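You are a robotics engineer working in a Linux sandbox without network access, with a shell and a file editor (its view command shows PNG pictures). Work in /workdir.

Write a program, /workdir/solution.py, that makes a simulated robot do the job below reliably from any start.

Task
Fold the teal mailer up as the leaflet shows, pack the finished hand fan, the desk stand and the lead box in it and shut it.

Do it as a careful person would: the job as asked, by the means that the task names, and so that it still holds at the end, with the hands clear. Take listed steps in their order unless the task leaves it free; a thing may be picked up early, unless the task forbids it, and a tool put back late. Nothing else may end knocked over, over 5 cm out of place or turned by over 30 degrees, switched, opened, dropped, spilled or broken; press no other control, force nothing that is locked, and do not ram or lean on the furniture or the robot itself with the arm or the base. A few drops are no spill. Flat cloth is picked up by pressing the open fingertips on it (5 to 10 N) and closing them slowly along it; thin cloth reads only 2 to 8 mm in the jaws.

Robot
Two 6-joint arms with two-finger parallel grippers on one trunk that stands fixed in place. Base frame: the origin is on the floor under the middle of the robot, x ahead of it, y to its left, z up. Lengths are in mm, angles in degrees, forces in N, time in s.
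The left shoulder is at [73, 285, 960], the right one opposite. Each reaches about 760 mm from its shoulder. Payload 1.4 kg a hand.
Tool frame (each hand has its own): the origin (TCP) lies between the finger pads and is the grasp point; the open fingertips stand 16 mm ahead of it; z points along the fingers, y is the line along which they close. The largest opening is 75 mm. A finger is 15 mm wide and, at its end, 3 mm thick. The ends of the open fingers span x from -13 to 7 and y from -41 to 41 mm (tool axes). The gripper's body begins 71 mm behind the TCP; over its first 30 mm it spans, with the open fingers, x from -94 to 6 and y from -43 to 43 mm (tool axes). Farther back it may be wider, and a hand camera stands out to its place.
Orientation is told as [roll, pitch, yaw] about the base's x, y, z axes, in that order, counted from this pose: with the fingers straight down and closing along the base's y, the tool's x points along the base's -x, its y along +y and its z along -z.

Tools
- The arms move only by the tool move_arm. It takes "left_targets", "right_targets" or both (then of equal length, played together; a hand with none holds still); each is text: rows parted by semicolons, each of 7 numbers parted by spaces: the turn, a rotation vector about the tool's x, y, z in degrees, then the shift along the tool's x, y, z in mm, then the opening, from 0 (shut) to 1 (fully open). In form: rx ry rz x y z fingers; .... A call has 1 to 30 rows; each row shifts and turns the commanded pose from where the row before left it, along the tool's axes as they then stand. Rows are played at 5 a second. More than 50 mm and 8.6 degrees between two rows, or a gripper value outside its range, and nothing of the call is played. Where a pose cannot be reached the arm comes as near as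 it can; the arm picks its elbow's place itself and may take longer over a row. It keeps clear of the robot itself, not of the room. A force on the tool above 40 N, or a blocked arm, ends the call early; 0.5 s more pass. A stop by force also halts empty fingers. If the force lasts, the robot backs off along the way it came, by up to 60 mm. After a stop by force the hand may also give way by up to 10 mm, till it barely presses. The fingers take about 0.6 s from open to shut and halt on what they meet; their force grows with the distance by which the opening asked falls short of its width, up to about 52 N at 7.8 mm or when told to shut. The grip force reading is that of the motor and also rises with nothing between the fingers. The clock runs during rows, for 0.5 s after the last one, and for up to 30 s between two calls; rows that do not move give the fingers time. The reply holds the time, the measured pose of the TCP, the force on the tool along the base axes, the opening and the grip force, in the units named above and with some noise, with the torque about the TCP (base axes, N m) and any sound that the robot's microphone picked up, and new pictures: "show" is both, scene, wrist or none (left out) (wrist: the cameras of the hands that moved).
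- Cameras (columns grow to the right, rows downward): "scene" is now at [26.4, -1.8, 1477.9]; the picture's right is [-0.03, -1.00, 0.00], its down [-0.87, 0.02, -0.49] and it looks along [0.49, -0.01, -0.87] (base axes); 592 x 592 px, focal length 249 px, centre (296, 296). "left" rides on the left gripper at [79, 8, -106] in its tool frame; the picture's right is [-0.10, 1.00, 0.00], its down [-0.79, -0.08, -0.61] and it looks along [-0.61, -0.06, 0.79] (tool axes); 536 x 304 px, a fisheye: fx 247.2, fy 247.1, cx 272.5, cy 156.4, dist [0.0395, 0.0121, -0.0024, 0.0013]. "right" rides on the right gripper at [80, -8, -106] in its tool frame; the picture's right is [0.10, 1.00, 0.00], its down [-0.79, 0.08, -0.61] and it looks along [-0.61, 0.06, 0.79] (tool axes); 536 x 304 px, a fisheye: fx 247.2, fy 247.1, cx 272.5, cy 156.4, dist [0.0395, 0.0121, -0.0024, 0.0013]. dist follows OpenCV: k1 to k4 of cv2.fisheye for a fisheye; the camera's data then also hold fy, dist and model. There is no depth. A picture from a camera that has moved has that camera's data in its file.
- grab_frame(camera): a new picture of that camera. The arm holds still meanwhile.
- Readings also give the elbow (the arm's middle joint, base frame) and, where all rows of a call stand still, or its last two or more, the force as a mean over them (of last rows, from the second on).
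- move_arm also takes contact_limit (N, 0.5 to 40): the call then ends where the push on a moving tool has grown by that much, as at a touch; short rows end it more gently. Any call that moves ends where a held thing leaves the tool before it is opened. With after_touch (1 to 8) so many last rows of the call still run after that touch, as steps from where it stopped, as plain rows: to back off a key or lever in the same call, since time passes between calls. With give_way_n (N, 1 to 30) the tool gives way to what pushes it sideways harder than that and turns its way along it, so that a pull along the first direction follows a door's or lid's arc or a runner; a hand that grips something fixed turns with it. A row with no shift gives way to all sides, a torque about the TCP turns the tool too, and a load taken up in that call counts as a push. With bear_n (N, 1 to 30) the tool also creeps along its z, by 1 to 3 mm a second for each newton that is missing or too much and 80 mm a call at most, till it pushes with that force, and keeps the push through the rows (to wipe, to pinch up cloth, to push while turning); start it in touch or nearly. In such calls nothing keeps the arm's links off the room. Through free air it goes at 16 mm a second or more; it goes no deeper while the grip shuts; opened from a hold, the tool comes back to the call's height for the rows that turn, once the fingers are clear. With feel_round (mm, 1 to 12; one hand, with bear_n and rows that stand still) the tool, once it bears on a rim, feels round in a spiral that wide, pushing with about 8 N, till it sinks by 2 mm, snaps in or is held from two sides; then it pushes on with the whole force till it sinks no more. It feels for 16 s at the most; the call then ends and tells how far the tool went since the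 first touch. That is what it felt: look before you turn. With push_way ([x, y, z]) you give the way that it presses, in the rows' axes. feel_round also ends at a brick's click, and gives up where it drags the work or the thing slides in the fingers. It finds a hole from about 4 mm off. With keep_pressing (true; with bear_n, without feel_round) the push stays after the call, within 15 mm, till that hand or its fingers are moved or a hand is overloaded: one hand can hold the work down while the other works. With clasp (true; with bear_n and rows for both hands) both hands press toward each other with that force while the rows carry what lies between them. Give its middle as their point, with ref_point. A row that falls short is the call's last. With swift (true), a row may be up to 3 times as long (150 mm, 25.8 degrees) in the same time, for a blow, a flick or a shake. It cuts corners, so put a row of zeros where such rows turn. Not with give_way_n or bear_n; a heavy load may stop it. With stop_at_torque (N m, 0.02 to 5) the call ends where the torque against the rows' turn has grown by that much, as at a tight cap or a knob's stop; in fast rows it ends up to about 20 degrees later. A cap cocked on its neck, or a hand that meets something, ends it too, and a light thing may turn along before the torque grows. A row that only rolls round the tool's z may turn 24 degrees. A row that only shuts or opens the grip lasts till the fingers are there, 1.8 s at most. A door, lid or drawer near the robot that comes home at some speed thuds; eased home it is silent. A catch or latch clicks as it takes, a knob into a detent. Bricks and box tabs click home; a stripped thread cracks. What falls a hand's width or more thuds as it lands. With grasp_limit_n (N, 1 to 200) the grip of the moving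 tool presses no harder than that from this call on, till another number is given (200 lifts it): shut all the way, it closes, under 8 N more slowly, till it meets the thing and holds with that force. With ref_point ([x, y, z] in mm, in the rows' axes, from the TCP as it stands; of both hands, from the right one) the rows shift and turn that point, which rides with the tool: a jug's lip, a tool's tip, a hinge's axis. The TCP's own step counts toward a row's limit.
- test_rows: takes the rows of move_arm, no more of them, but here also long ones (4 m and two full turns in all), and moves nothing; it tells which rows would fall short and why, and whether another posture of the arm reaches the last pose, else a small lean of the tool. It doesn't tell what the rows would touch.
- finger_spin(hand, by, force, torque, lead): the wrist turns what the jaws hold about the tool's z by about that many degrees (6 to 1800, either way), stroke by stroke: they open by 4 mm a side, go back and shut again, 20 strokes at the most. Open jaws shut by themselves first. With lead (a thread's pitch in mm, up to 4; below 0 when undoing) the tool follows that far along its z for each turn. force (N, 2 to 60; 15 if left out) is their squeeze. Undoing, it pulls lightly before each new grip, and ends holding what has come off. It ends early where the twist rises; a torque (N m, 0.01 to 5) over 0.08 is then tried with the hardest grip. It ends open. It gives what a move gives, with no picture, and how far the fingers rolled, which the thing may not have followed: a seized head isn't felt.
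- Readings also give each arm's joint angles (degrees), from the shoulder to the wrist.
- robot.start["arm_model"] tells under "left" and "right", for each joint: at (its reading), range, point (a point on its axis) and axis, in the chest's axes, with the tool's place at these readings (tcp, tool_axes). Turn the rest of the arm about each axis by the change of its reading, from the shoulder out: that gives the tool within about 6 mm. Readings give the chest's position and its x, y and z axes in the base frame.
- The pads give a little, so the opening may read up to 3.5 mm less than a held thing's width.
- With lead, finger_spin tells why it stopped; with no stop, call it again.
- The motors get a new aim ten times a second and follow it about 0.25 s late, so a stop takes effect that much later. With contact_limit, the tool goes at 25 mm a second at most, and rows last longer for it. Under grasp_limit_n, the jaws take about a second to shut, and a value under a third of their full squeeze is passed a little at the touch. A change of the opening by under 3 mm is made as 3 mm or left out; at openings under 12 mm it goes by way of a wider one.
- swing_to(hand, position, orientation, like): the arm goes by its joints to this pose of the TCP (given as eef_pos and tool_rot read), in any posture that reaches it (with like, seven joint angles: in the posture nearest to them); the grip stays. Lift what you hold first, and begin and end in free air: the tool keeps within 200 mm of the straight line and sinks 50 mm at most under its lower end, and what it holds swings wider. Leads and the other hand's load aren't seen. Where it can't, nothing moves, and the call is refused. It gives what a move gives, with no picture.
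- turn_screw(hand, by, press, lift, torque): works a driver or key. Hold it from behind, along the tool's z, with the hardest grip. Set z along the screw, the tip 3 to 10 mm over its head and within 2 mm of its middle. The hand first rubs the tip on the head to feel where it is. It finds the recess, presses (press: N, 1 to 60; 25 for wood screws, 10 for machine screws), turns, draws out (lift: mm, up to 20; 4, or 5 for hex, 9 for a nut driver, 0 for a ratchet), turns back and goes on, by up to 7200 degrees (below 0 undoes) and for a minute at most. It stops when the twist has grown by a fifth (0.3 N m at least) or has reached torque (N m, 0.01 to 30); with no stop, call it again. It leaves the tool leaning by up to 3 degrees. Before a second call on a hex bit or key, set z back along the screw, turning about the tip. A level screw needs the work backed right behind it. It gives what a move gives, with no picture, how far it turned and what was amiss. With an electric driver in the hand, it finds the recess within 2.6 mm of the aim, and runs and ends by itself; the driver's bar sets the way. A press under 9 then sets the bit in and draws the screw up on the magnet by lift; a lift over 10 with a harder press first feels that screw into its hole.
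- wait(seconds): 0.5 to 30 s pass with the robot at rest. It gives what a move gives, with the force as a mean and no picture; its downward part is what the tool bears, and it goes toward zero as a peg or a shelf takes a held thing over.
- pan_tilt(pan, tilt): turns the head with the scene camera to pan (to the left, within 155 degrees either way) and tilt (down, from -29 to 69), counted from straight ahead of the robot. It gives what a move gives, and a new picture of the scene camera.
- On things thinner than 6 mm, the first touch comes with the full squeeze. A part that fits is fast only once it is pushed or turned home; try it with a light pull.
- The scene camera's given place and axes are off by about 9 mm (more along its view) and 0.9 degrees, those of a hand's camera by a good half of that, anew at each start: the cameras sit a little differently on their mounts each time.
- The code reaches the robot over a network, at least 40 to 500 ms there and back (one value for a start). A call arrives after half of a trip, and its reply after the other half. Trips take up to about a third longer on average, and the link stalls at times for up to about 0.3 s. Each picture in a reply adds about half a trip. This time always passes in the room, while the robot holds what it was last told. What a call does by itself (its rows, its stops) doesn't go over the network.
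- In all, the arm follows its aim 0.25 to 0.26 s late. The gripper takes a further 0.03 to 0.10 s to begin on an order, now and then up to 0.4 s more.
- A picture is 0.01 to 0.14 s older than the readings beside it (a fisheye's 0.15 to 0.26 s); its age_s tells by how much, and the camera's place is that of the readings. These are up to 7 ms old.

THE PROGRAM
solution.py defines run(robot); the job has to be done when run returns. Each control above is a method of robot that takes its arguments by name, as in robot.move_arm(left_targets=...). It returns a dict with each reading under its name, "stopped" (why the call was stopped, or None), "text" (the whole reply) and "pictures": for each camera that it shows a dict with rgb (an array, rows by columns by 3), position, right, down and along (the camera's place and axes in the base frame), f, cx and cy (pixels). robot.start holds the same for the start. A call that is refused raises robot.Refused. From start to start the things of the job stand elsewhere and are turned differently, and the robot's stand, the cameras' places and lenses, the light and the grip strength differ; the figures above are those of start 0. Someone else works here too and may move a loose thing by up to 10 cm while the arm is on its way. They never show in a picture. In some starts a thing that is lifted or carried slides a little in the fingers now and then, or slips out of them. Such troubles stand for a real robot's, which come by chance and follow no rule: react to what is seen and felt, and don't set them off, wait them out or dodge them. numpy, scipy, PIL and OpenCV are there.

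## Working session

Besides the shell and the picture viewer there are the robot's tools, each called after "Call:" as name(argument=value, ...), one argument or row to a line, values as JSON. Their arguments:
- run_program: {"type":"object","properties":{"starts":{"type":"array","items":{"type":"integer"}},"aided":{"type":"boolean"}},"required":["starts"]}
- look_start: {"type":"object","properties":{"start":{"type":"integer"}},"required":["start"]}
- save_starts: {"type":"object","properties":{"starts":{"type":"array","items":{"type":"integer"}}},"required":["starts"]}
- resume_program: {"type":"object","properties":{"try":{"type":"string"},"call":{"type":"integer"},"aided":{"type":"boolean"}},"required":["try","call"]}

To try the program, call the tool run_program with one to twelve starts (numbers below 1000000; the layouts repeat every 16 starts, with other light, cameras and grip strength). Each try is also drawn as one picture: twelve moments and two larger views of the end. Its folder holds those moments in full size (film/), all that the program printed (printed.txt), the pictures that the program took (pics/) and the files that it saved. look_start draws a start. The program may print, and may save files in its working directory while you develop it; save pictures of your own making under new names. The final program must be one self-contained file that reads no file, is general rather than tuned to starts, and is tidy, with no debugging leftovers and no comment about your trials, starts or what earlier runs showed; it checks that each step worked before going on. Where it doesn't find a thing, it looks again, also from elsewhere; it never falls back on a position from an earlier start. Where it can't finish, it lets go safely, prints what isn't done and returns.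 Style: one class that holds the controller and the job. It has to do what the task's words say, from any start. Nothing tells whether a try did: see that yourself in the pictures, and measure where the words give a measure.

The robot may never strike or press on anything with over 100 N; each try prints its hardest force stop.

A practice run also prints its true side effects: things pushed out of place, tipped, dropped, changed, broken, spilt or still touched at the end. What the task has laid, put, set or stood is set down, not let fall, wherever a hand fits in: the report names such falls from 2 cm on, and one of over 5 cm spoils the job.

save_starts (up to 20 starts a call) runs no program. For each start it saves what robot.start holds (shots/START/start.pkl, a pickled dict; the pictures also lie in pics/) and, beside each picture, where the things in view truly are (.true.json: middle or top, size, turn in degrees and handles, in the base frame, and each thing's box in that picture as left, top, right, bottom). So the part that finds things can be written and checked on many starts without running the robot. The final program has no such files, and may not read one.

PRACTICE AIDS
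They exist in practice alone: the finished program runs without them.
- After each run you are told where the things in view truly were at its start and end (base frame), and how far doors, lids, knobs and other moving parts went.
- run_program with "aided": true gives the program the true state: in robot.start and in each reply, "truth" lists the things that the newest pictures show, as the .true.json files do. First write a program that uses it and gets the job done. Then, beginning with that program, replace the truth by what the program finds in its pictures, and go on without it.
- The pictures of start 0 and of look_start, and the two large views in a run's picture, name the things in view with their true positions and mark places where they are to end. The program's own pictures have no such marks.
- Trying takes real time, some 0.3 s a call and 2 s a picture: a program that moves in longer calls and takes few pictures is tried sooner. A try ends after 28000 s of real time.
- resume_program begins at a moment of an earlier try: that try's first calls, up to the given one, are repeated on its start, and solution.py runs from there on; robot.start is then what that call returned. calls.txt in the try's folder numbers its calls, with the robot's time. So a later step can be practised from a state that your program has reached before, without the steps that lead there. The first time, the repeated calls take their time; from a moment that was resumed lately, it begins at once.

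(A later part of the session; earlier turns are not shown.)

Call:
run_program(
  starts=[57,51,60,61,62,63,64,65,66,67,68,69],
  aided=true,
)

```text
start 57: the program ran to its end; ended at 778 s after 441 calls; force stops 0; side effects: none; picture: runs/100_start57/film.png
truly, at the start (base frame, mm): teal mailer middle [369.0, 54.0, 741.0], turned -67.0 degrees; finished hand fan middle [542.0, 347.0, 762.0], turned 111.0 degrees; teal mailer inside top [373.0, 56.0, 743.0], turned -67.0 degrees; desk stand middle [287.0, -256.0, 753.0], turned 124.0 degrees; lead box middle [595.0, -168.0, 751.0], turned 179.0 degrees; teal mailer right front ear middle [337.0, -111.0, 741.0], turned to -0.0 degrees (shut 90.0, open 0.0); teal mailer right outer wall middle [427.0, -80.0, 741.0], turned to 0.0 degrees (shut 90.0, open 0.0); teal mailer right wall top middle [442.0, -113.0, 741.0], turned to 0.0 degrees (shut 90.0, open 0.0); teal mailer right inner wall middle [456.0, -145.0, 741.0], turned to 0.0 degrees (shut 90.0, open 0.0); teal mailer front wall middle [281.0, 16.0, 741.0], turned to 0.0 degrees (shut 90.0, open 0.0); teal mailer left front ear middle [227.0, 143.0, 741.0], turned to -0.0 degrees (shut 90.0, open 0.0); teal mailer left outer wall middle [311.0, 188.0, 741.0], turned to 0.0 degrees (shut 90.0, open 0.0); teal mailer left wall top middle [297.0, 221.0, 741.0], turned to 0.0 degrees (shut 90.0, open 0.0); teal mailer right back ear middle [512.0, -35.0, 741.0], turned to 0.0 degrees (shut 90.0, open 0.0); teal mailer left inner wall middle [283.0, 253.0, 741.0], turned to 0.0 degrees (shut 90.0, open 0.0); teal mailer left back ear middle [401.0, 219.0, 741.0], turned to 0.0 degrees (shut 90.0, open 0.0)
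truly, at the end (base frame, mm): finished hand fan middle [375.0, -15.0, 765.0], turned -88.0 degrees; folded orange t-shirt middle [406.0, -482.0, 769.0], turned -90.0 degrees; folded orange t-shirt middle [414.0, -486.0, 749.0], turned -92.0 degrees; black charging lead middle [329.0, 663.0, 742.0]; narrow black plug middle [451.0, 638.0, 745.0], turned -90.0 degrees; teal mailer right wall top middle [401.0, -124.0, 807.0], turned to 81.0 degrees (shut 90.0, open 0.0); teal mailer right outer wall middle [401.0, -128.0, 774.0], turned to 89.6 degrees (shut 90.0, open 0.0); teal mailer right inner wall middle [401.0, -120.0, 776.0], turned to 98.3 degrees (shut 90.0, open 0.0); teal mailer left wall top middle [389.0, 96.0, 807.0], turned to 81.1 degrees (shut 90.0, open 0.0); wide black plug middle [452.0, 686.0, 745.0], turned -90.0 degrees; teal mailer left outer wall middle [389.0, 99.0, 774.0], turned to 89.6 degrees (shut 90.0, open 0.0); teal mailer left inner wall middle [389.0, 92.0, 776.0], turned to 98.2 degrees (shut 90.0, open 0.0); teal mailer left lid wing middle [389.0, 88.0, 780.0], turned to 89.1 degrees (shut 90.0, open 0.0)
truly, parts that move: teal mailer right front ear turns from 90 (shut) to 0 (open) degrees: -0 at the start, -0 to 172 on the way, 89.6 at the end; teal mailer right outer wall turns from 90 (shut) to 0 (open) degrees: 0 at the start, 0 to 90.6 on the way, 89.6 at the end; teal mailer right wall top turns from 90 (shut) to 0 (open) degrees: 0 at the start, 0 to 89.7 on the way, 81 at the end; teal mailer right inner wall turns from 90 (shut) to 0 (open) degrees: 0 at the start, 0 to 113.7 on the way, 98.3 at the end; teal mailer front wall turns from 90 (shut) to 0 (open) degrees: 0 at the start, 0 to 108.1 on the way, 89.3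 at the end; teal mailer left front ear turns from 90 (shut) to 0 (open) degrees: -0 at the start, -0 to 3.5 on the way, 1.2 at the end; teal mailer left outer wall turns from 90 (shut) to 0 (open) degrees: 0 at the start, -0.1 to 90.4 on the way, 89.6 at the end; teal mailer left wall top turns from 90 (shut) to 0 (open) degrees: 0 at the start, 0 to 91.2 on the way, 81.1 at the end

start 51: the program ran to its end; ended at 967 s after 445 calls; force stops 0; side effects: none; picture: runs/100_start51/film.png
truly, at the start (base frame, mm): teal mailer middle [350.0, 96.0, 741.0], turned -118.0 degrees; finished hand fan middle [426.0, 397.0, 762.0], turned -12.0 degrees; teal mailer inside top [353.0, 94.0, 743.0], turned -118.0 degrees; desk stand middle [368.0, -256.0, 753.0], turned 163.0 degrees; lead box middle [623.0, -174.0, 751.0], turned 146.0 degrees; teal mailer left front ear middle [330.0, 263.0, 741.0], turned to -0.0 degrees (shut 90.0, open 0.0); teal mailer right back ear middle [369.0, -71.0, 741.0], turned to 0.0 degrees (shut 90.0, open 0.0); teal mailer right wall top middle [265.0, -65.0, 741.0], turned to 0.0 degrees (shut 90.0, open 0.0); teal mailer right outer wall middle [282.0, -33.0, 741.0], turned to 0.0 degrees (shut 90.0, open 0.0); teal mailer left outer wall middle [418.0, 225.0, 741.0], turned to 0.0 degrees (shut 90.0, open 0.0); teal mailer right inner wall middle [249.0, -96.0, 741.0], turned to 0.0 degrees (shut 90.0, open 0.0); teal mailer left wall top middle [435.0, 257.0, 741.0], turned to 0.0 degrees (shut 90.0, open 0.0); teal mailer left inner wall middle [451.0, 288.0, 741.0], turned to 0.0 degrees (shut 90.0, open 0.0); teal mailer front wall middle [265.0, 141.0, 741.0], turned to 0.0 degrees (shut 90.0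, open 0.0); teal mailer right lid wing middle [461.0, -106.0, 741.0], turned to 0.0 degrees (shut 90.0, open 0.0); teal mailer right front ear middle [201.0, 18.0, 741.0], turned to -0.0 degrees (shut 90.0, open 0.0)
truly, at the end (base frame, mm): finished hand fan middle [394.0, -22.0, 765.0], turned -86.0 degrees; folded orange t-shirt middle [409.0, -476.0, 769.0], turned -89.0 degrees; folded orange t-shirt middle [416.0, -482.0, 749.0], turned -91.0 degrees; black charging lead middle [329.0, 663.0, 742.0]; narrow black plug middle [451.0, 638.0, 745.0], turned -90.0 degrees; teal mailer right wall top middle [427.0, -129.0, 807.0], turned to 80.1 degrees (shut 90.0, open 0.0); teal mailer right outer wall middle [427.0, -132.0, 774.0], turned to 89.7 degrees (shut 90.0, open 0.0); teal mailer right inner wall middle [427.0, -125.0, 776.0], turned to 99.2 degrees (shut 90.0, open 0.0); wide black plug middle [452.0, 686.0, 745.0], turned -90.0 degrees; teal mailer left wall top middle [409.0, 91.0, 807.0], turned to 81.1 degrees (shut 90.0, open 0.0); teal mailer left outer wall middle [409.0, 94.0, 774.0], turned to 89.6 degrees (shut 90.0, open 0.0); teal mailer left inner wall middle [409.0, 87.0, 776.0], turned to 98.2 degrees (shut 90.0, open 0.0); teal mailer left lid wing middle [410.0, 83.0, 780.0], turned to 89.1 degrees (shut 90.0, open 0.0)
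truly, parts that move: teal mailer left front ear turns from 90 (shut) to 0 (open) degrees: -0 at the start, -0 to 160.1 on the way, 89.6 at the end; teal mailer right back ear turns from 90 (shut) to 0 (open) degrees: 0 at the start, -45.4 to 147.9 on the way, 89.6 at the end; teal mailer right wall top turns from 90 (shut) to 0 (open) degrees: 0 at the start, 0 to 86.4 on the way, 80.1 at the end; teal mailer right outer wall turns from 90 (shut) to 0 (open) degrees: 0 at the start, 0 to 90.4 on the way, 89.7 at the end; teal mailer left outer wall turns from 90 (shut) to 0 (open) degrees: 0 at the start, -3.4 to 90.5 on the way, 89.6 at the end; teal mailer right inner wall turns from 90 (shut) to 0 (open) degrees: 0 at the start, 0 to 114.1 on the way, 99.2 at the end; teal mailer left wall top turns from 90 (shut) to 0 (open) degrees: 0 at the start, 0 to 88.8 on the way, 81.1 at the end; teal mailer left inner wall turns from 90 (shut) to 0 (open) degrees: 0 at the start, 0 to 113.9 on the way, 98.2 at the end

start 60: the program ran to its end; ended at 884 s after 468 calls; force stops 0; side effects: none; picture: runs/100_start60/film.png
truly, at the start (base frame, mm): teal mailer middle [390.0, -35.0, 741.0], turned -60.0 degrees; finished hand fan middle [712.0, 297.0, 762.0], turned 38.0 degrees; teal mailer inside top [394.0, -33.0, 743.0], turned -60.0 degrees; desk stand middle [319.0, -350.0, 753.0], turned 114.0 degrees; lead box middle [567.0, -337.0, 751.0], turned -130.0 degrees; teal mailer left front ear middle [238.0, 37.0, 741.0], turned to -0.0 degrees (shut 90.0, open 0.0); teal mailer left outer wall middle [317.0, 91.0, 741.0], turned to 0.0 degrees (shut 90.0, open 0.0); teal mailer left wall top middle [299.0, 122.0, 741.0], turned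 to 0.0 degrees (shut 90.0, open 0.0); teal mailer left inner wall middle [281.0, 152.0, 741.0], turned to 0.0 degrees (shut 90.0, open 0.0); teal mailer front wall middle [307.0, -84.0, 741.0], turned to 0.0 degrees (shut 90.0, open 0.0); teal mailer left back ear middle [403.0, 132.0, 741.0], turned to 0.0 degrees (shut 90.0, open 0.0); teal mailer back wall middle [474.0, 13.0, 741.0], turned to -0.0 degrees (shut 90.0, open 0.0); teal mailer left lid wing middle [493.0, 171.0, 741.0], turned to 0.0 degrees (shut 90.0, open 0.0); folded orange t-shirt middle [460.0, -574.0, 769.0], turned -89.0 degrees; teal mailer right front ear middle [378.0, -203.0, 741.0], turned to -0.0 degrees (shut 90.0, open 0.0); teal mailer lid middle [556.0, 61.0, 741.0], turned to -0.0 degrees (shut 90.0, open 0.0)
truly, at the end (base frame, mm): finished hand fan middle [389.0, -15.0, 765.0], turned -88.0 degrees; black charging lead middle [379.0, 563.0, 742.0]; folded orange t-shirt middle [455.0, -577.0, 769.0], turned -89.0 degrees; folded orange t-shirt middle [465.0, -582.0, 749.0], turned -91.0 degrees; narrow black plug middle [501.0, 538.0, 745.0], turned -90.0 degrees; wide black plug middle [502.0, 586.0, 745.0], turned -90.0 degrees; teal mailer right wall top middle [413.0, -125.0, 807.0], turned to 80.9 degrees (shut 90.0, open 0.0); teal mailer right outer wall middle [413.0, -128.0, 774.0], turned to 89.6 degrees (shut 90.0, open 0.0); teal mailer right inner wall middle [413.0, -121.0, 776.0], turned to 98.4 degrees (shut 90.0, open 0.0); teal mailer left wall top middle [399.0, 95.0, 807.0], turned to 81.0 degrees (shut 90.0, open 0.0); teal mailer left outer wall middle [399.0, 99.0, 774.0], turned to 89.6 degrees (shut 90.0, open 0.0); teal mailer left inner wall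 middle [399.0, 92.0, 776.0], turned to 98.3 degrees (shut 90.0, open 0.0); teal mailer left lid wing middle [400.0, 88.0, 780.0], turned to 89.1 degrees (shut 90.0, open 0.0); narrow yellow plug middle [501.0, 673.0, 745.0], turned -90.0 degrees
truly, parts that move: teal mailer left front ear turns from 90 (shut) to 0 (open) degrees: -0 at the start, -0 to 172 on the way, 89.8 at the end; teal mailer left outer wall turns from 90 (shut) to 0 (open) degrees: 0 at the start, 0 to 90.6 on the way, 89.6 at the end; teal mailer left wall top turns from 90 (shut) to 0 (open) degrees: 0 at the start, 0 to 89.9 on the way, 81 at the end; teal mailer left inner wall turns from 90 (shut) to 0 (open) degrees: 0 at the start, 0 to 114 on the way, 98.3 at the end; teal mailer front wall turns from 90 (shut) to 0 (open) degrees: 0 at the start, 0 to 108.4 on the way, 89.3 at the end; teal mailer left back ear turns from 90 (shut) to 0 (open) degrees: 0 at the start, -30.8 to 146.5 on the way, 89.6 at the end; teal mailer back wall turns from 90 (shut) to 0 (open) degrees: -0 at the start, -0 to 92.1 on the way, 90.8 at the end; teal mailer left lid wing turns from 90 (shut) to 0 (open) degrees: 0 at the start, -17.8 to 117.8 on the way, 89.1 at the end

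start 61: the program ran to its end; ended at 911 s after 412 calls; force stops 0; side effects: none; picture: runs/100_start61/film.png
truly, at the start (base frame, mm): teal mailer middle [353.0, 143.0, 741.0], turned -79.0 degrees; finished hand fan middle [528.0, 488.0, 762.0], turned 8.0 degrees; teal mailer inside top [357.0, 144.0, 743.0], turned -79.0 degrees; desk stand middle [396.0, -185.0, 753.0], turned -11.0 degrees; lead box middle [501.0, -160.0, 751.0], turned 47.0 degrees; folded orange t-shirt middle [410.0, -424.0, 769.0], turned -89.0 degrees; teal mailer left outer wall middle [325.0, 287.0, 741.0], turned to 0.0 degrees (shut 90.0, open 0.0); teal mailer left wall top middle [319.0, 322.0, 741.0], turned to 0.0 degrees (shut 90.0, open 0.0); teal mailer left front ear middle [233.0, 262.0, 741.0], turned to -0.0 degrees (shut 90.0, open 0.0); folded orange t-shirt middle [416.0, -432.0, 749.0], turned -91.0 degrees; teal mailer left inner wall middle [312.0, 357.0, 741.0], turned to 0.0 degrees (shut 90.0, open 0.0); teal mailer left back ear middle [420.0, 297.0, 741.0], turned to 0.0 degrees (shut 90.0, open 0.0); teal mailer front wall middle [258.0, 125.0, 741.0], turned to 0.0 degrees (shut 90.0, open 0.0); teal mailer back wall middle [448.0, 162.0, 741.0], turned to -0.0 degrees (shut 90.0, open 0.0); teal mailer left lid wing middle [518.0, 304.0, 741.0], turned to 0.0 degrees (shut 90.0, open 0.0); teal mailer lid middle [541.0, 179.0, 741.0], turned to -0.0 degrees (shut 90.0, open 0.0)
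truly, at the end (base frame, mm): finished hand fan middle [390.0, -27.0, 765.0], turned -88.0 degrees; folded orange t-shirt middle [408.0, -427.0, 769.0], turned -90.0 degrees; folded orange t-shirt middle [415.0, -433.0, 749.0], turned -92.0 degrees; black charging lead middle [329.0, 713.0, 742.0]; teal mailer right wall top middle [416.0, -136.0, 807.0], turned to 81.6 degrees (shut 90.0, open 0.0); teal mailer right outer wall middle [416.0, -139.0, 774.0], turned to 89.6 degrees (shut 90.0, open 0.0); teal mailer right inner wall middle [416.0, -132.0, 775.0], turned to 97.7 degrees (shut 90.0, open 0.0); teal mailer left wall top middle [404.0, 84.0, 807.0], turned to 81.0 degrees (shut 90.0, open 0.0); teal mailer left outer wall middle [403.0, 87.0, 774.0], turned to 89.6 degrees (shut 90.0, open 0.0); teal mailer left inner wall middle [404.0, 80.0, 776.0], turned to 98.3 degrees (shut 90.0, open 0.0); teal mailer left lid wing middle [404.0, 76.0, 780.0], turned to 89.1 degrees (shut 90.0, open 0.0); orange t-shirt middle [471.0, -772.0, 754.0], its own corners (two of the hem, then the upper outer ends) [[232.0, -590.0, 750.0], [260.0, -983.0, 741.0], [584.0, -1038.0, 752.0], [544.0, -572.0, 772.0]], the middle of its top edge [607.0, -764.0, 743.0], 45% lying open
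truly, parts that move: teal mailer left outer wall turns from 90 (shut) to 0 (open) degrees: 0 at the start, -0.1 to 90.6 on the way, 89.6 at the end; teal mailer left wall top turns from 90 (shut) to 0 (open) degrees: 0 at the start, 0 to 88.5 on the way, 81 at the end; teal mailer left front ear turns from 90 (shut) to 0 (open) degrees: -0 at the start, -0 to 89.6 on the way, 89.6 at the end; teal mailer left inner wall turns from 90 (shut) to 0 (open) degrees: 0 at the start, 0 to 112.2 on the way, 98.3 at the end; teal mailer left back ear turns from 90 (shut) to 0 (open) degrees: 0 at the start, -42.2 to 169.5 on the way, 89.6 at the end; teal mailer front wall turns from 90 (shut) to 0 (open) degrees: 0 at the start, 0 to 108.9 on the way, 89.3 at the end; teal mailer back wall turns from 90 (shut) to 0 (open) degrees: -0 at the start, -0.1 to 92.1 on the way, 90.8 at the end; teal mailer left lid wing turns from 90 (shut) to 0 (open) degrees: 0 at the start, -0.2 to 120.4 on the way, 89.1 at the end

start 62: the program ran to its end; ended at 771 s after 435 calls; force stops 0; side effects: none; picture: runs/100_start62/film.png
truly, at the start (base frame, mm): teal mailer middle [298.0, -44.0, 741.0], turned -62.0 degrees; finished hand fan middle [479.0, 287.0, 762.0], turned 12.0 degrees; teal mailer inside top [301.0, -42.0, 743.0], turned -62.0 degrees; desk stand middle [414.0, -341.0, 753.0], turned 155.0 degrees; lead box middle [528.0, -286.0, 751.0], turned 22.0 degrees; teal mailer left back ear middle [317.0, 123.0, 741.0], turned to 0.0 degrees (shut 90.0, open 0.0); teal mailer right wall top middle [382.0, -205.0, 741.0], turned to 0.0 degrees (shut 90.0, open 0.0); teal mailer right inner wall middle [399.0, -236.0, 741.0], turned to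 0.0 degrees (shut 90.0, open 0.0); teal mailer right outer wall middle [366.0, -173.0, 741.0], turned to 0.0 degrees (shut 90.0, open 0.0); teal mailer right front ear middle [278.0, -211.0, 741.0], turned to -0.0 degrees (shut 90.0, open 0.0); teal mailer left outer wall middle [230.0, 85.0, 741.0], turned to 0.0 degrees (shut 90.0, open 0.0); teal mailer left lid wing middle [409.0, 157.0, 741.0], turned to 0.0 degrees (shut 90.0, open 0.0); teal mailer back wall middle [383.0, 1.0, 741.0], turned to -0.0 degrees (shut 90.0, open 0.0); teal mailer left wall top middle [213.0, 117.0, 741.0], turned to 0.0 degrees (shut 90.0, open 0.0); teal mailer left inner wall middle [197.0, 148.0, 741.0], turned to 0.0 degrees (shut 90.0, open 0.0); teal mailer right back ear middle [446.0, -122.0, 741.0], turned to 0.0 degrees (shut 90.0, open 0.0)
truly, at the end (base frame, mm): finished hand fan middle [390.0, -23.0, 765.0], turned -87.0 degrees; black charging lead middle [279.0, 563.0, 742.0]; folded orange t-shirt middle [359.0, -575.0, 769.0], turned -89.0 degrees; folded orange t-shirt middle [366.0, -582.0, 749.0], turned -91.0 degrees; narrow black plug middle [401.0, 538.0, 745.0], turned -90.0 degrees; teal mailer right wall top middle [419.0, -131.0, 807.0], turned to 79.1 degrees (shut 90.0, open 0.0); teal mailer right outer wall middle [419.0, -135.0, 774.0], turned to 89.7 degrees (shut 90.0, open 0.0); pink and blue fan jig middle [549.0, 543.0, 770.0], turned -90.0 degrees; teal mailer right inner wall middle [419.0, -128.0, 776.0], turned to 100.1 degrees (shut 90.0, open 0.0); teal mailer left wall top middle [404.0, 89.0, 807.0], turned to 81.9 degrees (shut 90.0, open 0.0); teal mailer left outer wall middle [403.0, 92.0, 774.0], turned to 89.6 degrees (shut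 90.0, open 0.0); teal mailer left inner wall middle [404.0, 85.0, 775.0], turned to 97.4 degrees (shut 90.0, open 0.0); teal mailer left lid wing middle [404.0, 81.0, 780.0], turned to 89.1 degrees (shut 90.0, open 0.0)
truly, parts that move: teal mailer left back ear turns from 90 (shut) to 0 (open) degrees: 0 at the start, -36 to 148 on the way, 89.6 at the end; teal mailer right wall top turns from 90 (shut) to 0 (open) degrees: 0 at the start, 0 to 92.2 on the way, 79.1 at the end; teal mailer right inner wall turns from 90 (shut) to 0 (open) degrees: 0 at the start, 0 to 111.6 on the way, 100.1 at the end; teal mailer right outer wall turns from 90 (shut) to 0 (open) degrees: 0 at the start, -1.5 to 90.4 on the way, 89.7 at the end; teal mailer right front ear turns from 90 (shut) to 0 (open) degrees: -0 at the start, -0 to 3.2 on the way, 1.2 at the end; teal mailer left outer wall turns from 90 (shut) to 0 (open) degrees: 0 at the start, 0 to 90.5 on the way, 89.6 at the end; teal mailer left lid wing turns from 90 (shut) to 0 (open) degrees: 0 at the start, -15.1 to 122.1 on the way, 89.1 at the end; teal mailer back wall turns from 90 (shut) to 0 (open) degrees: -0 at the start, -0 to 92.1 on the way, 91 at the end

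start 63: the program ran to its end; ended at 471 s after 265 calls; force stops 1, the hardest at 40 N; side effects: none; picture: runs/100_start63/film.png
truly, at the start (base frame, mm): teal mailer middle [362.0, -72.0, 741.0], turned -90.0 degrees; finished hand fan middle [521.0, 265.0, 762.0], turned -39.0 degrees; teal mailer inside top [366.0, -72.0, 743.0], turned -90.0 degrees; desk stand middle [258.0, -361.0, 753.0], turned -4.0 degrees; lead box middle [552.0, -306.0, 751.0], turned 95.0 degrees; teal mailer right outer wall middle [361.0, -218.0, 741.0], turned to 0.0 degrees (shut 90.0, open 0.0); teal mailer right wall top middle [361.0, -254.0, 741.0], turned to 0.0 degrees (shut 90.0, open 0.0); teal mailer right front ear middle [266.0, -211.0, 741.0], turned to -0.0 degrees (shut 90.0, open 0.0); teal mailer right inner wall middle [361.0, -289.0, 741.0], turned to 0.0 degrees (shut 90.0, open 0.0); teal mailer left front ear middle [267.0, 67.0, 741.0], turned to -0.0 degrees (shut 90.0, open 0.0); teal mailer right back ear middle [457.0, -211.0, 741.0], turned to 0.0 degrees (shut 90.0, open 0.0); teal mailer front wall middle [266.0, -72.0, 741.0], turned to 0.0 degrees (shut 90.0, open 0.0); teal mailer left outer wall middle [362.0, 74.0, 741.0], turned to 0.0 degrees (shut 90.0, open 0.0); teal mailer left wall top middle [363.0, 110.0, 741.0], turned to 0.0 degrees (shut 90.0, open 0.0); teal mailer left inner wall middle [363.0, 145.0, 741.0], turned to 0.0 degrees (shut 90.0, open 0.0); teal mailer back wall middle [459.0, -73.0, 741.0], turned to -0.0 degrees (shut 90.0, open 0.0)
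truly, at the end (base frame, mm): teal mailer middle [378.0, -32.0, 741.0], turned -91.0 degrees; finished hand fan middle [520.0, 318.0, 762.0], turned -88.0 degrees; teal mailer inside top [382.0, -32.0, 743.0], turned -91.0 degrees; desk stand middle [593.0, -402.0, 753.0], turned 105.0 degrees; lead box middle [552.0, -306.0, 751.0], turned 95.0 degrees; black charging lead middle [329.0, 563.0, 742.0]; folded orange t-shirt middle [410.0, -574.0, 769.0], turned -89.0 degrees; teal mailer right inner wall middle [376.0, -243.0, 762.0], turned to -0.7 degrees (shut 90.0, open 0.0); folded orange t-shirt middle [416.0, -582.0, 749.0], turned -91.0 degrees; narrow black plug middle [451.0, 538.0, 745.0], turned -90.0 degrees; teal mailer right wall top middle [376.0, -213.0, 743.0], turned to 32.3 degrees (shut 90.0, open 0.0); wide black plug middle [452.0, 586.0, 745.0], turned -90.0 degrees; teal mailer right front ear middle [337.0, -155.0, 774.0], turned to 62.7 degrees (shut 90.0, open 0.0); teal mailer right lid wing middle [445.0, -159.0, 870.0], turned to 0.1 degrees (shut 90.0, open 0.0); teal mailer right outer wall middle [377.0, -178.0, 742.0], turned to 0.0 degrees (shut 90.0, open 0.0); teal mailer right back ear middle [414.0, -140.0, 774.0], turned to 93.5 degrees (shut 90.0, open 0.0)
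truly, parts that move: teal mailer right outer wall turns from 90 (shut) to 0 (open) degrees: 0 at the start, -1.4 to 6.1 on the way, 0 at the end; teal mailer right wall top turns from 90 (shut) to 0 (open) degrees: 0 at the start, 0 to 32.3 on the way, 32.3 at the end; teal mailer right front ear turns from 90 (shut) to 0 (open) degrees: -0 at the start, -0 to 62.7 on the way, 62.7 at the end; teal mailer right inner wall turns from 90 (shut) to 0 (open) degrees: 0 at the start, -0.7 to 8.4 on the way, -0.7 at the end; teal mailer left front ear turns from 90 (shut) to 0 (open) degrees: -0 at the start, -0 to 172 on the way, 89.6 at the end; teal mailer right back ear turns from 90 (shut) to 0 (open) degrees: 0 at the start, -37.2 to 161.9 on the way, 93.5 at the end; teal mailer front wall turns from 90 (shut) to 0 (open) degrees: 0 at the start, 0 to 108.8 on the way, 87.5 at the end; teal mailer left outer wall turns from 90 (shut) to 0 (open) degrees: 0 at the start, 0 to 90.6 on the way, 89.6 at the end

start 64: the program ran to its end; ended at 816 s after 428 calls; force stops 0; side effects: none; picture: runs/100_start64/film.png
truly, at the start (base frame, mm): teal mailer middle [402.0, -107.0, 741.0], turned -88.0 degrees; finished hand fan middle [641.0, 224.0, 762.0], turned 95.0 degrees; teal mailer inside top [406.0, -107.0, 743.0], turned -88.0 degrees; desk stand middle [478.0, -407.0, 753.0], turned -51.0 degrees; lead box middle [575.0, -397.0, 751.0], turned 175.0 degrees; teal mailer left front ear middle [303.0, 29.0, 741.0], turned to -0.0 degrees (shut 90.0, open 0.0); teal mailer front wall middle [306.0, -109.0, 741.0], turned to 0.0 degrees (shut 90.0, open 0.0); teal mailer left outer wall middle [398.0, 39.0, 741.0], turned to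 0.0 degrees (shut 90.0, open 0.0); teal mailer left wall top middle [397.0, 75.0, 741.0], turned to 0.0 degrees (shut 90.0, open 0.0); teal mailer left inner wall middle [396.0, 110.0, 741.0], turned to 0.0 degrees (shut 90.0, open 0.0); folded orange t-shirt middle [510.0, -624.0, 769.0], turned -89.0 degrees; teal mailer left back ear middle [493.0, 35.0, 741.0], turned to 0.0 degrees (shut 90.0, open 0.0); folded orange t-shirt middle [516.0, -632.0, 749.0], turned -91.0 degrees; teal mailer back wall middle [499.0, -104.0, 741.0], turned to -0.0 degrees (shut 90.0, open 0.0); teal mailer right front ear middle [311.0, -248.0, 741.0], turned to -0.0 degrees (shut 90.0, open 0.0); teal mailer right inner wall middle [408.0, -324.0, 741.0], turned to 0.0 degrees (shut 90.0, open 0.0)
truly, at the end (base frame, mm): finished hand fan middle [391.0, -25.0, 765.0], turned -91.0 degrees; black charging lead middle [429.0, 513.0, 742.0]; teal mailer right wall top middle [410.0, -136.0, 807.0], turned to 81.6 degrees (shut 90.0, open 0.0); folded orange t-shirt middle [510.0, -624.0, 769.0], turned -89.0 degrees; teal mailer right outer wall middle [410.0, -139.0, 774.0], turned to 89.6 degrees (shut 90.0, open 0.0); folded orange t-shirt middle [516.0, -632.0, 749.0], turned -91.0 degrees; teal mailer right inner wall middle [410.0, -132.0, 775.0], turned to 97.7 degrees (shut 90.0, open 0.0); narrow black plug middle [551.0, 488.0, 745.0], turned -90.0 degrees; wide black plug middle [552.0, 536.0, 745.0], turned -90.0 degrees; teal mailer left wall top middle [412.0, 84.0, 807.0], turned to 82.6 degrees (shut 90.0, open 0.0); teal mailer left outer wall middle [412.0, 88.0, 774.0], turned to 89.6 degrees (shut 90.0, open 0.0); narrow yellow plug middle [551.0, 623.0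, 745.0], turned -90.0 degrees; teal mailer left inner wall middle [412.0, 80.0, 775.0], turned to 96.7 degrees (shut 90.0, open 0.0); teal mailer left lid wing middle [412.0, 76.0, 780.0], turned to 89.1 degrees (shut 90.0, open 0.0)
truly, parts that move: teal mailer left front ear turns from 90 (shut) to 0 (open) degrees: -0 at the start, -0 to 172 on the way, 89.7 at the end; teal mailer front wall turns from 90 (shut) to 0 (open) degrees: 0 at the start, 0 to 107.6 on the way, 89.3 at the end; teal mailer left outer wall turns from 90 (shut) to 0 (open) degrees: 0 at the start, 0 to 90.6 on the way, 89.6 at the end; teal mailer left wall top turns from 90 (shut) to 0 (open) degrees: 0 at the start, 0 to 92.8 on the way, 82.6 at the end; teal mailer left inner wall turns from 90 (shut) to 0 (open) degrees: 0 at the start, 0 to 113.8 on the way, 96.7 at the end; teal mailer left back ear turns from 90 (shut) to 0 (open) degrees: 0 at the start, -31.6 to 143.7 on the way, 89.6 at the end; teal mailer back wall turns from 90 (shut) to 0 (open) degrees: -0 at the start, -0.1 to 92.1 on the way, 90.8 at the end; teal mailer right front ear turns from 90 (shut) to 0 (open) degrees: -0 at the start, -0 to 3.1 on the way, 1.2 at the end

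start 65: the program ran to its end; ended at 821 s after 485 calls; force stops 0; side effects: none; picture: runs/100_start65/film.png
truly, at the start (base frame, mm): teal mailer middle [417.0, -3.0, 741.0], turned -65.0 degrees; finished hand fan middle [507.0, 413.0, 762.0], turned 165.0 degrees; teal mailer inside top [420.0, -1.0, 743.0], turned -65.0 degrees; desk stand middle [375.0, -258.0, 753.0], turned -84.0 degrees; lead box middle [651.0, -118.0, 751.0], turned 3.0 degrees; teal mailer left wall top middle [339.0, 162.0, 741.0], turned to 0.0 degrees (shut 90.0, open 0.0); teal mailer left outer wall middle [355.0, 129.0, 741.0], turned to 0.0 degrees (shut 90.0, open 0.0); teal mailer left inner wall middle [324.0, 194.0, 741.0], turned to 0.0 degrees (shut 90.0, open 0.0); teal mailer left front ear middle [272.0, 82.0, 741.0], turned to -0.0 degrees (shut 90.0, open 0.0); teal mailer front wall middle [330.0, -44.0, 741.0], turned to 0.0 degrees (shut 90.0, open 0.0); teal mailer right front ear middle [389.0, -169.0, 741.0], turned to -0.0 degrees (shut 90.0, open 0.0); teal mailer left back ear middle [444.0, 163.0, 741.0], turned to 0.0 degrees (shut 90.0, open 0.0); teal mailer right outer wall middle [479.0, -135.0, 741.0], turned to 0.0 degrees (shut 90.0, open 0.0); teal mailer right wall top middle [494.0, -167.0, 741.0], turned to 0.0 degrees (shut 90.0, open 0.0); teal mailer right inner wall middle [509.0, -199.0, 741.0], turned to 0.0 degrees (shut 90.0, open 0.0); teal mailer back wall middle [504.0, 38.0, 741.0], turned to -0.0 degrees (shut 90.0, open 0.0)
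truly, at the end (base frame, mm): finished hand fan middle [390.0, -23.0, 765.0], turned -88.0 degrees; folded orange t-shirt middle [451.0, -485.0, 769.0], turned -88.0 degrees; folded orange t-shirt middle [464.0, -485.0, 749.0], turned -92.0 degrees; black charging lead middle [379.0, 663.0, 742.0]; teal mailer right wall top middle [421.0, -132.0, 807.0], turned to 82.0 degrees (shut 90.0, open 0.0); teal mailer right outer wall middle [421.0, -135.0, 774.0], turned to 89.6 degrees (shut 90.0, open 0.0); teal mailer right inner wall middle [421.0, -128.0, 775.0], turned to 97.3 degrees (shut 90.0, open 0.0); narrow black plug middle [501.0, 638.0, 745.0], turned -90.0 degrees; teal mailer left wall top middle [409.0, 88.0, 807.0], turned to 80.6 degrees (shut 90.0, open 0.0); teal mailer left outer wall middle [408.0, 92.0, 774.0], turned to 89.7 degrees (shut 90.0, open 0.0); teal mailer left inner wall middle [409.0, 85.0, 776.0], turned to 98.7 degrees (shut 90.0, open 0.0); teal mailer left lid wing middle [409.0, 81.0, 780.0], turned to 89.1 degrees (shut 90.0, open 0.0); wide black plug middle [502.0, 686.0, 745.0], turned -90.0 degrees
truly, parts that move: teal mailer left wall top turns from 90 (shut) to 0 (open) degrees: 0 at the start, 0 to 80.7 on the way, 80.6 at the end; teal mailer left outer wall turns from 90 (shut) to 0 (open) degrees: 0 at the start, -0.1 to 89.7 on the way, 89.7 at the end; teal mailer left inner wall turns from 90 (shut) to 0 (open) degrees: 0 at the start, 0 to 113.4 on the way, 98.7 at the end; teal mailer left front ear turns from 90 (shut) to 0 (open) degrees: -0 at the start, -0 to 3.3 on the way, 0.9 at the end; teal mailer front wall turns from 90 (shut) to 0 (open) degrees: 0 at the start, 0 to 108.1 on the way, 89.3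 at the end; teal mailer right front ear turns from 90 (shut) to 0 (open) degrees: -0 at the start, -0 to 172 on the way, 89.6 at the end; teal mailer left back ear turns from 90 (shut) to 0 (open) degrees: 0 at the start, -28.8 to 172 on the way, 89.6 at the end; teal mailer right outer wall turns from 90 (shut) to 0 (open) degrees: 0 at the start, 0 to 90.6 on the way, 89.6 at the end

start 66: the program ran to its end; ended at 904 s after 455 calls; force stops 0; side effects: none; picture: runs/100_start66/film.png
truly, at the start (base frame, mm): teal mailer middle [329.0, -9.0, 741.0], turned -69.0 degrees; finished hand fan middle [342.0, 334.0, 762.0], turned -59.0 degrees; teal mailer inside top [333.0, -7.0, 743.0], turned -69.0 degrees; desk stand middle [599.0, -308.0, 753.0], turned -109.0 degrees; lead box middle [394.0, -351.0, 751.0], turned -92.0 degrees; teal mailer left outer wall middle [277.0, 128.0, 741.0], turned to 0.0 degrees (shut 90.0, open 0.0); teal mailer left back ear middle [368.0, 155.0, 741.0], turned to 0.0 degrees (shut 90.0, open 0.0); teal mailer left wall top middle [264.0, 161.0, 741.0], turned to 0.0 degrees (shut 90.0, open 0.0); teal mailer left inner wall middle [251.0, 194.0, 741.0], turned to 0.0 degrees (shut 90.0, open 0.0); teal mailer left front ear middle [191.0, 87.0, 741.0], turned to -0.0 degrees (shut 90.0, open 0.0); teal mailer back wall middle [420.0, 26.0, 741.0], turned to -0.0 degrees (shut 90.0, open 0.0); teal mailer left lid wing middle [464.0, 179.0, 741.0], turned to 0.0 degrees (shut 90.0, open 0.0); teal mailer front wall middle [240.0, -43.0, 741.0], turned to 0.0 degrees (shut 90.0, open 0.0); teal mailer right inner wall middle [408.0, -211.0, 741.0], turned to 0.0 degrees (shut 90.0, open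 0.0); teal mailer right front ear middle [290.0, -172.0, 741.0], turned to -0.0 degrees (shut 90.0, open 0.0); teal mailer right wall top middle [395.0, -178.0, 741.0], turned to 0.0 degrees (shut 90.0, open 0.0)
truly, at the end (base frame, mm): finished hand fan middle [404.0, -31.0, 765.0], turned -87.0 degrees; black charging lead middle [279.0, 563.0, 742.0]; folded orange t-shirt middle [360.0, -574.0, 769.0], turned -89.0 degrees; folded orange t-shirt middle [366.0, -582.0, 749.0], turned -91.0 degrees; narrow black plug middle [401.0, 539.0, 745.0], turned -90.0 degrees; wide black plug middle [402.0, 586.0, 745.0], turned -90.0 degrees; teal mailer right wall top middle [427.0, -141.0, 807.0], turned to 80.7 degrees (shut 90.0, open 0.0); teal mailer right outer wall middle [427.0, -145.0, 774.0], turned to 89.6 degrees (shut 90.0, open 0.0); pink and blue fan jig middle [549.0, 543.0, 770.0], turned -90.0 degrees; teal mailer right inner wall middle [427.0, -138.0, 776.0], turned to 98.6 degrees (shut 90.0, open 0.0); teal mailer left wall top middle [423.0, 79.0, 807.0], turned to 80.3 degrees (shut 90.0, open 0.0); teal mailer left outer wall middle [423.0, 82.0, 774.0], turned to 89.7 degrees (shut 90.0, open 0.0); teal mailer left inner wall middle [423.0, 75.0, 776.0], turned to 98.9 degrees (shut 90.0, open 0.0); teal mailer left lid wing middle [424.0, 71.0, 780.0], turned to 89.1 degrees (shut 90.0, open 0.0)
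truly, parts that move: teal mailer left outer wall turns from 90 (shut) to 0 (open) degrees: 0 at the start, -0.1 to 90.4 on the way, 89.7 at the end; teal mailer left back ear turns from 90 (shut) to 0 (open) degrees: 0 at the start, -40.7 to 150.2 on the way, 89.6 at the end; teal mailer left wall top turns from 90 (shut) to 0 (open) degrees: 0 at the start, 0 to 90.5 on the way, 80.3 at the end; teal mailer left inner wall turns from 90 (shut) to 0 (open) degrees: 0 at the start, 0 to 113.6 on the way, 98.9 at the end; teal mailer left front ear turns from 90 (shut) to 0 (open) degrees: -0 at the start, -0 to 172 on the way, 89.6 at the end; teal mailer back wall turns from 90 (shut) to 0 (open) degrees: -0 at the start, -0 to 92.1 on the way, 91 at the end; teal mailer left lid wing turns from 90 (shut) to 0 (open) degrees: 0 at the start, -11.2 to 117.6 on the way, 89.1 at the end; teal mailer front wall turns from 90 (shut) to 0 (open) degrees: 0 at the start, 0 to 108.3 on the way, 89.2 at the end

start 67: the program ran to its end; ended at 829 s after 471 calls; force stops 0; side effects: none; picture: runs/100_start67/film.png
truly, at the start (base frame, mm): teal mailer middle [350.0, 96.0, 741.0], turned -118.0 degrees; finished hand fan middle [426.0, 397.0, 762.0], turned -12.0 degrees; teal mailer inside top [353.0, 94.0, 743.0], turned -118.0 degrees; desk stand middle [368.0, -256.0, 753.0], turned 163.0 degrees; lead box middle [623.0, -174.0, 751.0], turned 146.0 degrees; teal mailer left front ear middle [330.0, 263.0, 741.0], turned to -0.0 degrees (shut 90.0, open 0.0); teal mailer right back ear middle [369.0, -71.0, 741.0], turned to 0.0 degrees (shut 90.0, open 0.0); teal mailer right wall top middle [265.0, -65.0, 741.0], turned to 0.0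 degrees (shut 90.0, open 0.0); teal mailer right inner wall middle [249.0, -96.0, 741.0], turned to 0.0 degrees (shut 90.0, open 0.0); teal mailer right outer wall middle [282.0, -33.0, 741.0], turned to 0.0 degrees (shut 90.0, open 0.0); teal mailer left outer wall middle [418.0, 225.0, 741.0], turned to 0.0 degrees (shut 90.0, open 0.0); teal mailer front wall middle [265.0, 141.0, 741.0], turned to 0.0 degrees (shut 90.0, open 0.0); teal mailer left wall top middle [435.0, 257.0, 741.0], turned to 0.0 degrees (shut 90.0, open 0.0); teal mailer left inner wall middle [451.0, 288.0, 741.0], turned to 0.0 degrees (shut 90.0, open 0.0); teal mailer right lid wing middle [461.0, -106.0, 741.0], turned to 0.0 degrees (shut 90.0, open 0.0); teal mailer right front ear middle [201.0, 18.0, 741.0], turned to -0.0 degrees (shut 90.0, open 0.0)
truly, at the end (base frame, mm): finished hand fan middle [387.0, -15.0, 765.0], turned -88.0 degrees; folded orange t-shirt middle [408.0, -478.0, 769.0], turned -90.0 degrees; folded orange t-shirt middle [416.0, -483.0, 749.0], turned -92.0 degrees; black charging lead middle [329.0, 663.0, 742.0]; narrow black plug middle [451.0, 639.0, 745.0], turned -90.0 degrees; teal mailer right wall top middle [410.0, -122.0, 807.0], turned to 80.5 degrees (shut 90.0, open 0.0); teal mailer right outer wall middle [410.0, -126.0, 774.0], turned to 89.7 degrees (shut 90.0, open 0.0); teal mailer right inner wall middle [410.0, -118.0, 776.0], turned to 98.7 degrees (shut 90.0, open 0.0); teal mailer right lid wing middle [410.0, -114.0, 780.0], turned to 89.1 degrees (shut 90.0, open 0.0); teal mailer left wall top middle [406.0, 98.0, 807.0], turned to 81.4 degrees (shut 90.0, open 0.0); wide black plug middle [452.0, 686.0, 745.0], turned -90.0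 degrees; teal mailer left outer wall middle [406.0, 101.0, 774.0], turned to 89.6 degrees (shut 90.0, open 0.0); teal mailer left inner wall middle [406.0, 94.0, 776.0], turned to 97.9 degrees (shut 90.0, open 0.0); teal mailer left lid wing middle [406.0, 90.0, 780.0], turned to 89.1 degrees (shut 90.0, open 0.0)
truly, parts that move: teal mailer left front ear turns from 90 (shut) to 0 (open) degrees: -0 at the start, -0 to 146.2 on the way, 89.6 at the end; teal mailer right back ear turns from 90 (shut) to 0 (open) degrees: 0 at the start, -56.1 to 149.4 on the way, 89.6 at the end; teal mailer right wall top turns from 90 (shut) to 0 (open) degrees: 0 at the start, 0 to 88.2 on the way, 80.5 at the end; teal mailer right inner wall turns from 90 (shut) to 0 (open) degrees: 0 at the start, 0 to 114.6 on the way, 98.7 at the end; teal mailer right outer wall turns from 90 (shut) to 0 (open) degrees: 0 at the start, 0 to 90.4 on the way, 89.7 at the end; teal mailer left outer wall turns from 90 (shut) to 0 (open) degrees: 0 at the start, -3.3 to 90.4 on the way, 89.6 at the end; teal mailer front wall turns from 90 (shut) to 0 (open) degrees: 0 at the start, 0 to 108.2 on the way, 89.3 at the end; teal mailer left wall top turns from 90 (shut) to 0 (open) degrees: 0 at the start, 0 to 92.5 on the way, 81.4 at the end

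start 68: the program ran to its end; ended at 857 s after 456 calls; force stops 0; side effects: none; picture: runs/100_start68/film.png
truly, at the start (base frame, mm): teal mailer middle [324.0, 43.0, 741.0], turned -94.0 degrees; finished hand fan middle [546.0, 307.0, 762.0], turned 34.0 degrees; teal mailer inside top [328.0, 43.0, 743.0], turned -94.0 degrees; desk stand middle [421.0, -282.0, 753.0], turned 1.0 degrees; lead box middle [651.0, -131.0, 751.0], turned -96.0 degrees; teal mailer left outer wall middle [333.0, 189.0, 741.0], turned to 0.0 degrees (shut 90.0, open 0.0); teal mailer left wall top middle [335.0, 225.0, 741.0], turned to 0.0 degrees (shut 90.0, open 0.0); teal mailer left back ear middle [428.0, 176.0, 741.0], turned to 0.0 degrees (shut 90.0, open 0.0); teal mailer left inner wall middle [338.0, 260.0, 741.0], turned to 0.0 degrees (shut 90.0, open 0.0); teal mailer left front ear middle [238.0, 188.0, 741.0], turned to -0.0 degrees (shut 90.0, open 0.0); teal mailer back wall middle [420.0, 37.0, 741.0], turned to -0.0 degrees (shut 90.0, open 0.0); teal mailer left lid wing middle [524.0, 157.0, 741.0], turned to 0.0 degrees (shut 90.0, open 0.0); teal mailer front wall middle [228.0, 50.0, 741.0], turned to 0.0 degrees (shut 90.0, open 0.0); teal mailer right inner wall middle [310.0, -173.0, 741.0], turned to 0.0 degrees (shut 90.0, open 0.0); teal mailer right wall top middle [312.0, -138.0, 741.0], turned to 0.0 degrees (shut 90.0, open 0.0); teal mailer right outer wall middle [315.0, -102.0, 741.0], turned to 0.0 degrees (shut 90.0, open 0.0)
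truly, at the end (base frame, mm): finished hand fan middle [396.0, -18.0, 765.0], turned -86.0 degrees; folded orange t-shirt middle [410.0, -524.0, 769.0], turned -89.0 degrees; folded orange t-shirt middle [416.0, -532.0, 749.0], turned -91.0 degrees; black charging lead middle [329.0, 613.0, 742.0]; narrow black plug middle [451.0, 588.0, 745.0], turned -90.0 degrees; wide black plug middle [452.0, 636.0, 745.0], turned -90.0 degrees; teal mailer right wall top middle [419.0, -128.0, 807.0], turned to 80.9 degrees (shut 90.0, open 0.0); teal mailer right outer wall middle [419.0, -131.0, 774.0], turned to 89.6 degrees (shut 90.0, open 0.0); teal mailer right inner wall middle [419.0, -124.0, 776.0], turned to 98.4 degrees (shut 90.0, open 0.0); teal mailer left wall top middle [407.0, 92.0, 807.0], turned to 81.7 degrees (shut 90.0, open 0.0); teal mailer left outer wall middle [407.0, 95.0, 774.0], turned to 89.6 degrees (shut 90.0, open 0.0); teal mailer left inner wall middle [408.0, 88.0, 775.0], turned to 97.6 degrees (shut 90.0, open 0.0); teal mailer left lid wing middle [408.0, 84.0, 780.0], turned to 89.1 degrees (shut 90.0, open 0.0)
truly, parts that move: teal mailer left outer wall turns from 90 (shut) to 0 (open) degrees: 0 at the start, -0.1 to 90.4 on the way, 89.6 at the end; teal mailer left wall top turns from 90 (shut) to 0 (open) degrees: 0 at the start, 0 to 90.5 on the way, 81.7 at the end; teal mailer left back ear turns from 90 (shut) to 0 (open) degrees: 0 at the start, -33.9 to 158.1 on the way, 89.6 at the end; teal mailer left inner wall turns from 90 (shut) to 0 (open) degrees: 0 at the start, 0 to 104.4 on the way, 97.6 at the end; teal mailer left front ear turns from 90 (shut) to 0 (open) degrees: -0 at the start, -0 to 172 on the way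, 89.6 at the end; teal mailer back wall turns from 90 (shut) to 0 (open) degrees: -0 at the start, -0.1 to 92.1 on the way, 90.9 at the end; teal mailer left lid wing turns from 90 (shut) to 0 (open) degrees: 0 at the start, 0 to 121.6 on the way, 89.1 at the end; teal mailer front wall turns from 90 (shut) to 0 (open) degrees: 0 at the start, 0 to 107.6 on the way, 89.2 at the end

start 69: the program ran to its end; ended at 761 s after 440 calls; force stops 0; side effects: none; picture: runs/100_start69/film.png
truly, at the start (base frame, mm): teal mailer middle [382.0, 16.0, 741.0], turned -84.0 degrees; finished hand fan middle [464.0, 369.0, 762.0], turned 22.0 degrees; teal mailer inside top [386.0, 16.0, 743.0], turned -84.0 degrees; desk stand middle [654.0, -219.0, 753.0], turned -115.0 degrees; lead box middle [561.0, -212.0, 751.0], turned -129.0 degrees; teal mailer left outer wall middle [365.0, 161.0, 741.0], turned to 0.0 degrees (shut 90.0, open 0.0); teal mailer left wall top middle [361.0, 197.0, 741.0], turned to 0.0 degrees (shut 90.0, open 0.0); teal mailer left inner wall middle [357.0, 232.0, 741.0], turned to 0.0 degrees (shut 90.0, open 0.0); teal mailer left front ear middle [271.0, 143.0, 741.0], turned to -0.0 degrees (shut 90.0, open 0.0); teal mailer left back ear middle [461.0, 164.0, 741.0], turned to 0.0 degrees (shut 90.0, open 0.0); teal mailer front wall middle [286.0, 5.0, 741.0], turned to 0.0 degrees (shut 90.0, open 0.0); teal mailer back wall middle [478.0, 27.0, 741.0], turned to -0.0 degrees (shut 90.0, open 0.0); teal mailer left lid wing middle [559.0, 163.0, 741.0], turned to 0.0 degrees (shut 90.0, open 0.0); folded orange t-shirt middle [460.0, -524.0, 769.0], turned -89.0 degrees; teal mailer lid middle [572.0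, 37.0, 741.0], turned to -0.0 degrees (shut 90.0, open 0.0); folded orange t-shirt middle [466.0, -532.0, 749.0], turned -91.0 degrees
truly, at the end (base frame, mm): finished hand fan middle [401.0, -18.0, 765.0], turned -89.0 degrees; folded orange t-shirt middle [460.0, -524.0, 769.0], turned -89.0 degrees; folded orange t-shirt middle [466.0, -532.0, 749.0], turned -91.0 degrees; black charging lead middle [379.0, 613.0, 742.0]; narrow black plug middle [501.0, 589.0, 745.0], turned -90.0 degrees; teal mailer right wall top middle [423.0, -129.0, 807.0], turned to 79.7 degrees (shut 90.0, open 0.0); teal mailer right outer wall middle [423.0, -133.0, 774.0], turned to 89.7 degrees (shut 90.0, open 0.0); teal mailer right inner wall middle [423.0, -126.0, 776.0], turned to 99.6 degrees (shut 90.0, open 0.0); wide black plug middle [502.0, 636.0, 745.0], turned -90.0 degrees; teal mailer left wall top middle [422.0, 91.0, 807.0], turned to 81.3 degrees (shut 90.0, open 0.0); teal mailer left outer wall middle [422.0, 94.0, 774.0], turned to 89.6 degrees (shut 90.0, open 0.0); teal mailer left inner wall middle [422.0, 87.0, 776.0], turned to 98.0 degrees (shut 90.0, open 0.0); teal mailer left lid wing middle [422.0, 83.0, 780.0], turned to 89.1 degrees (shut 90.0, open 0.0)
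truly, parts that move: teal mailer left outer wall turns from 90 (shut) to 0 (open) degrees: 0 at the start, -0.1 to 90.4 on the way, 89.6 at the end; teal mailer left wall top turns from 90 (shut) to 0 (open) degrees: 0 at the start, 0 to 92.8 on the way, 81.3 at the end; teal mailer left inner wall turns from 90 (shut) to 0 (open) degrees: 0 at the start, 0 to 113 on the way, 98 at the end; teal mailer left front ear turns from 90 (shut) to 0 (open) degrees: -0 at the start, -0 to 158.7 on the way, 89.6 at the end; teal mailer left back ear turns from 90 (shut) to 0 (open) degrees: 0 at the start, -34.7 to 168.8 on the way, 89.6 at the end; teal mailer front wall turns from 90 (shut) to 0 (open) degrees: 0 at the start, 0 to 108.5 on the way, 89.2 at the end; teal mailer back wall turns from 90 (shut) to 0 (open) degrees: -0 at the start, -0 to 92.1 on the way, 91.1 at the end; teal mailer left lid wing turns from 90 (shut) to 0 (open) degrees: 0 at the start, 0 to 118.1 on the way, 89.1 at the end
```

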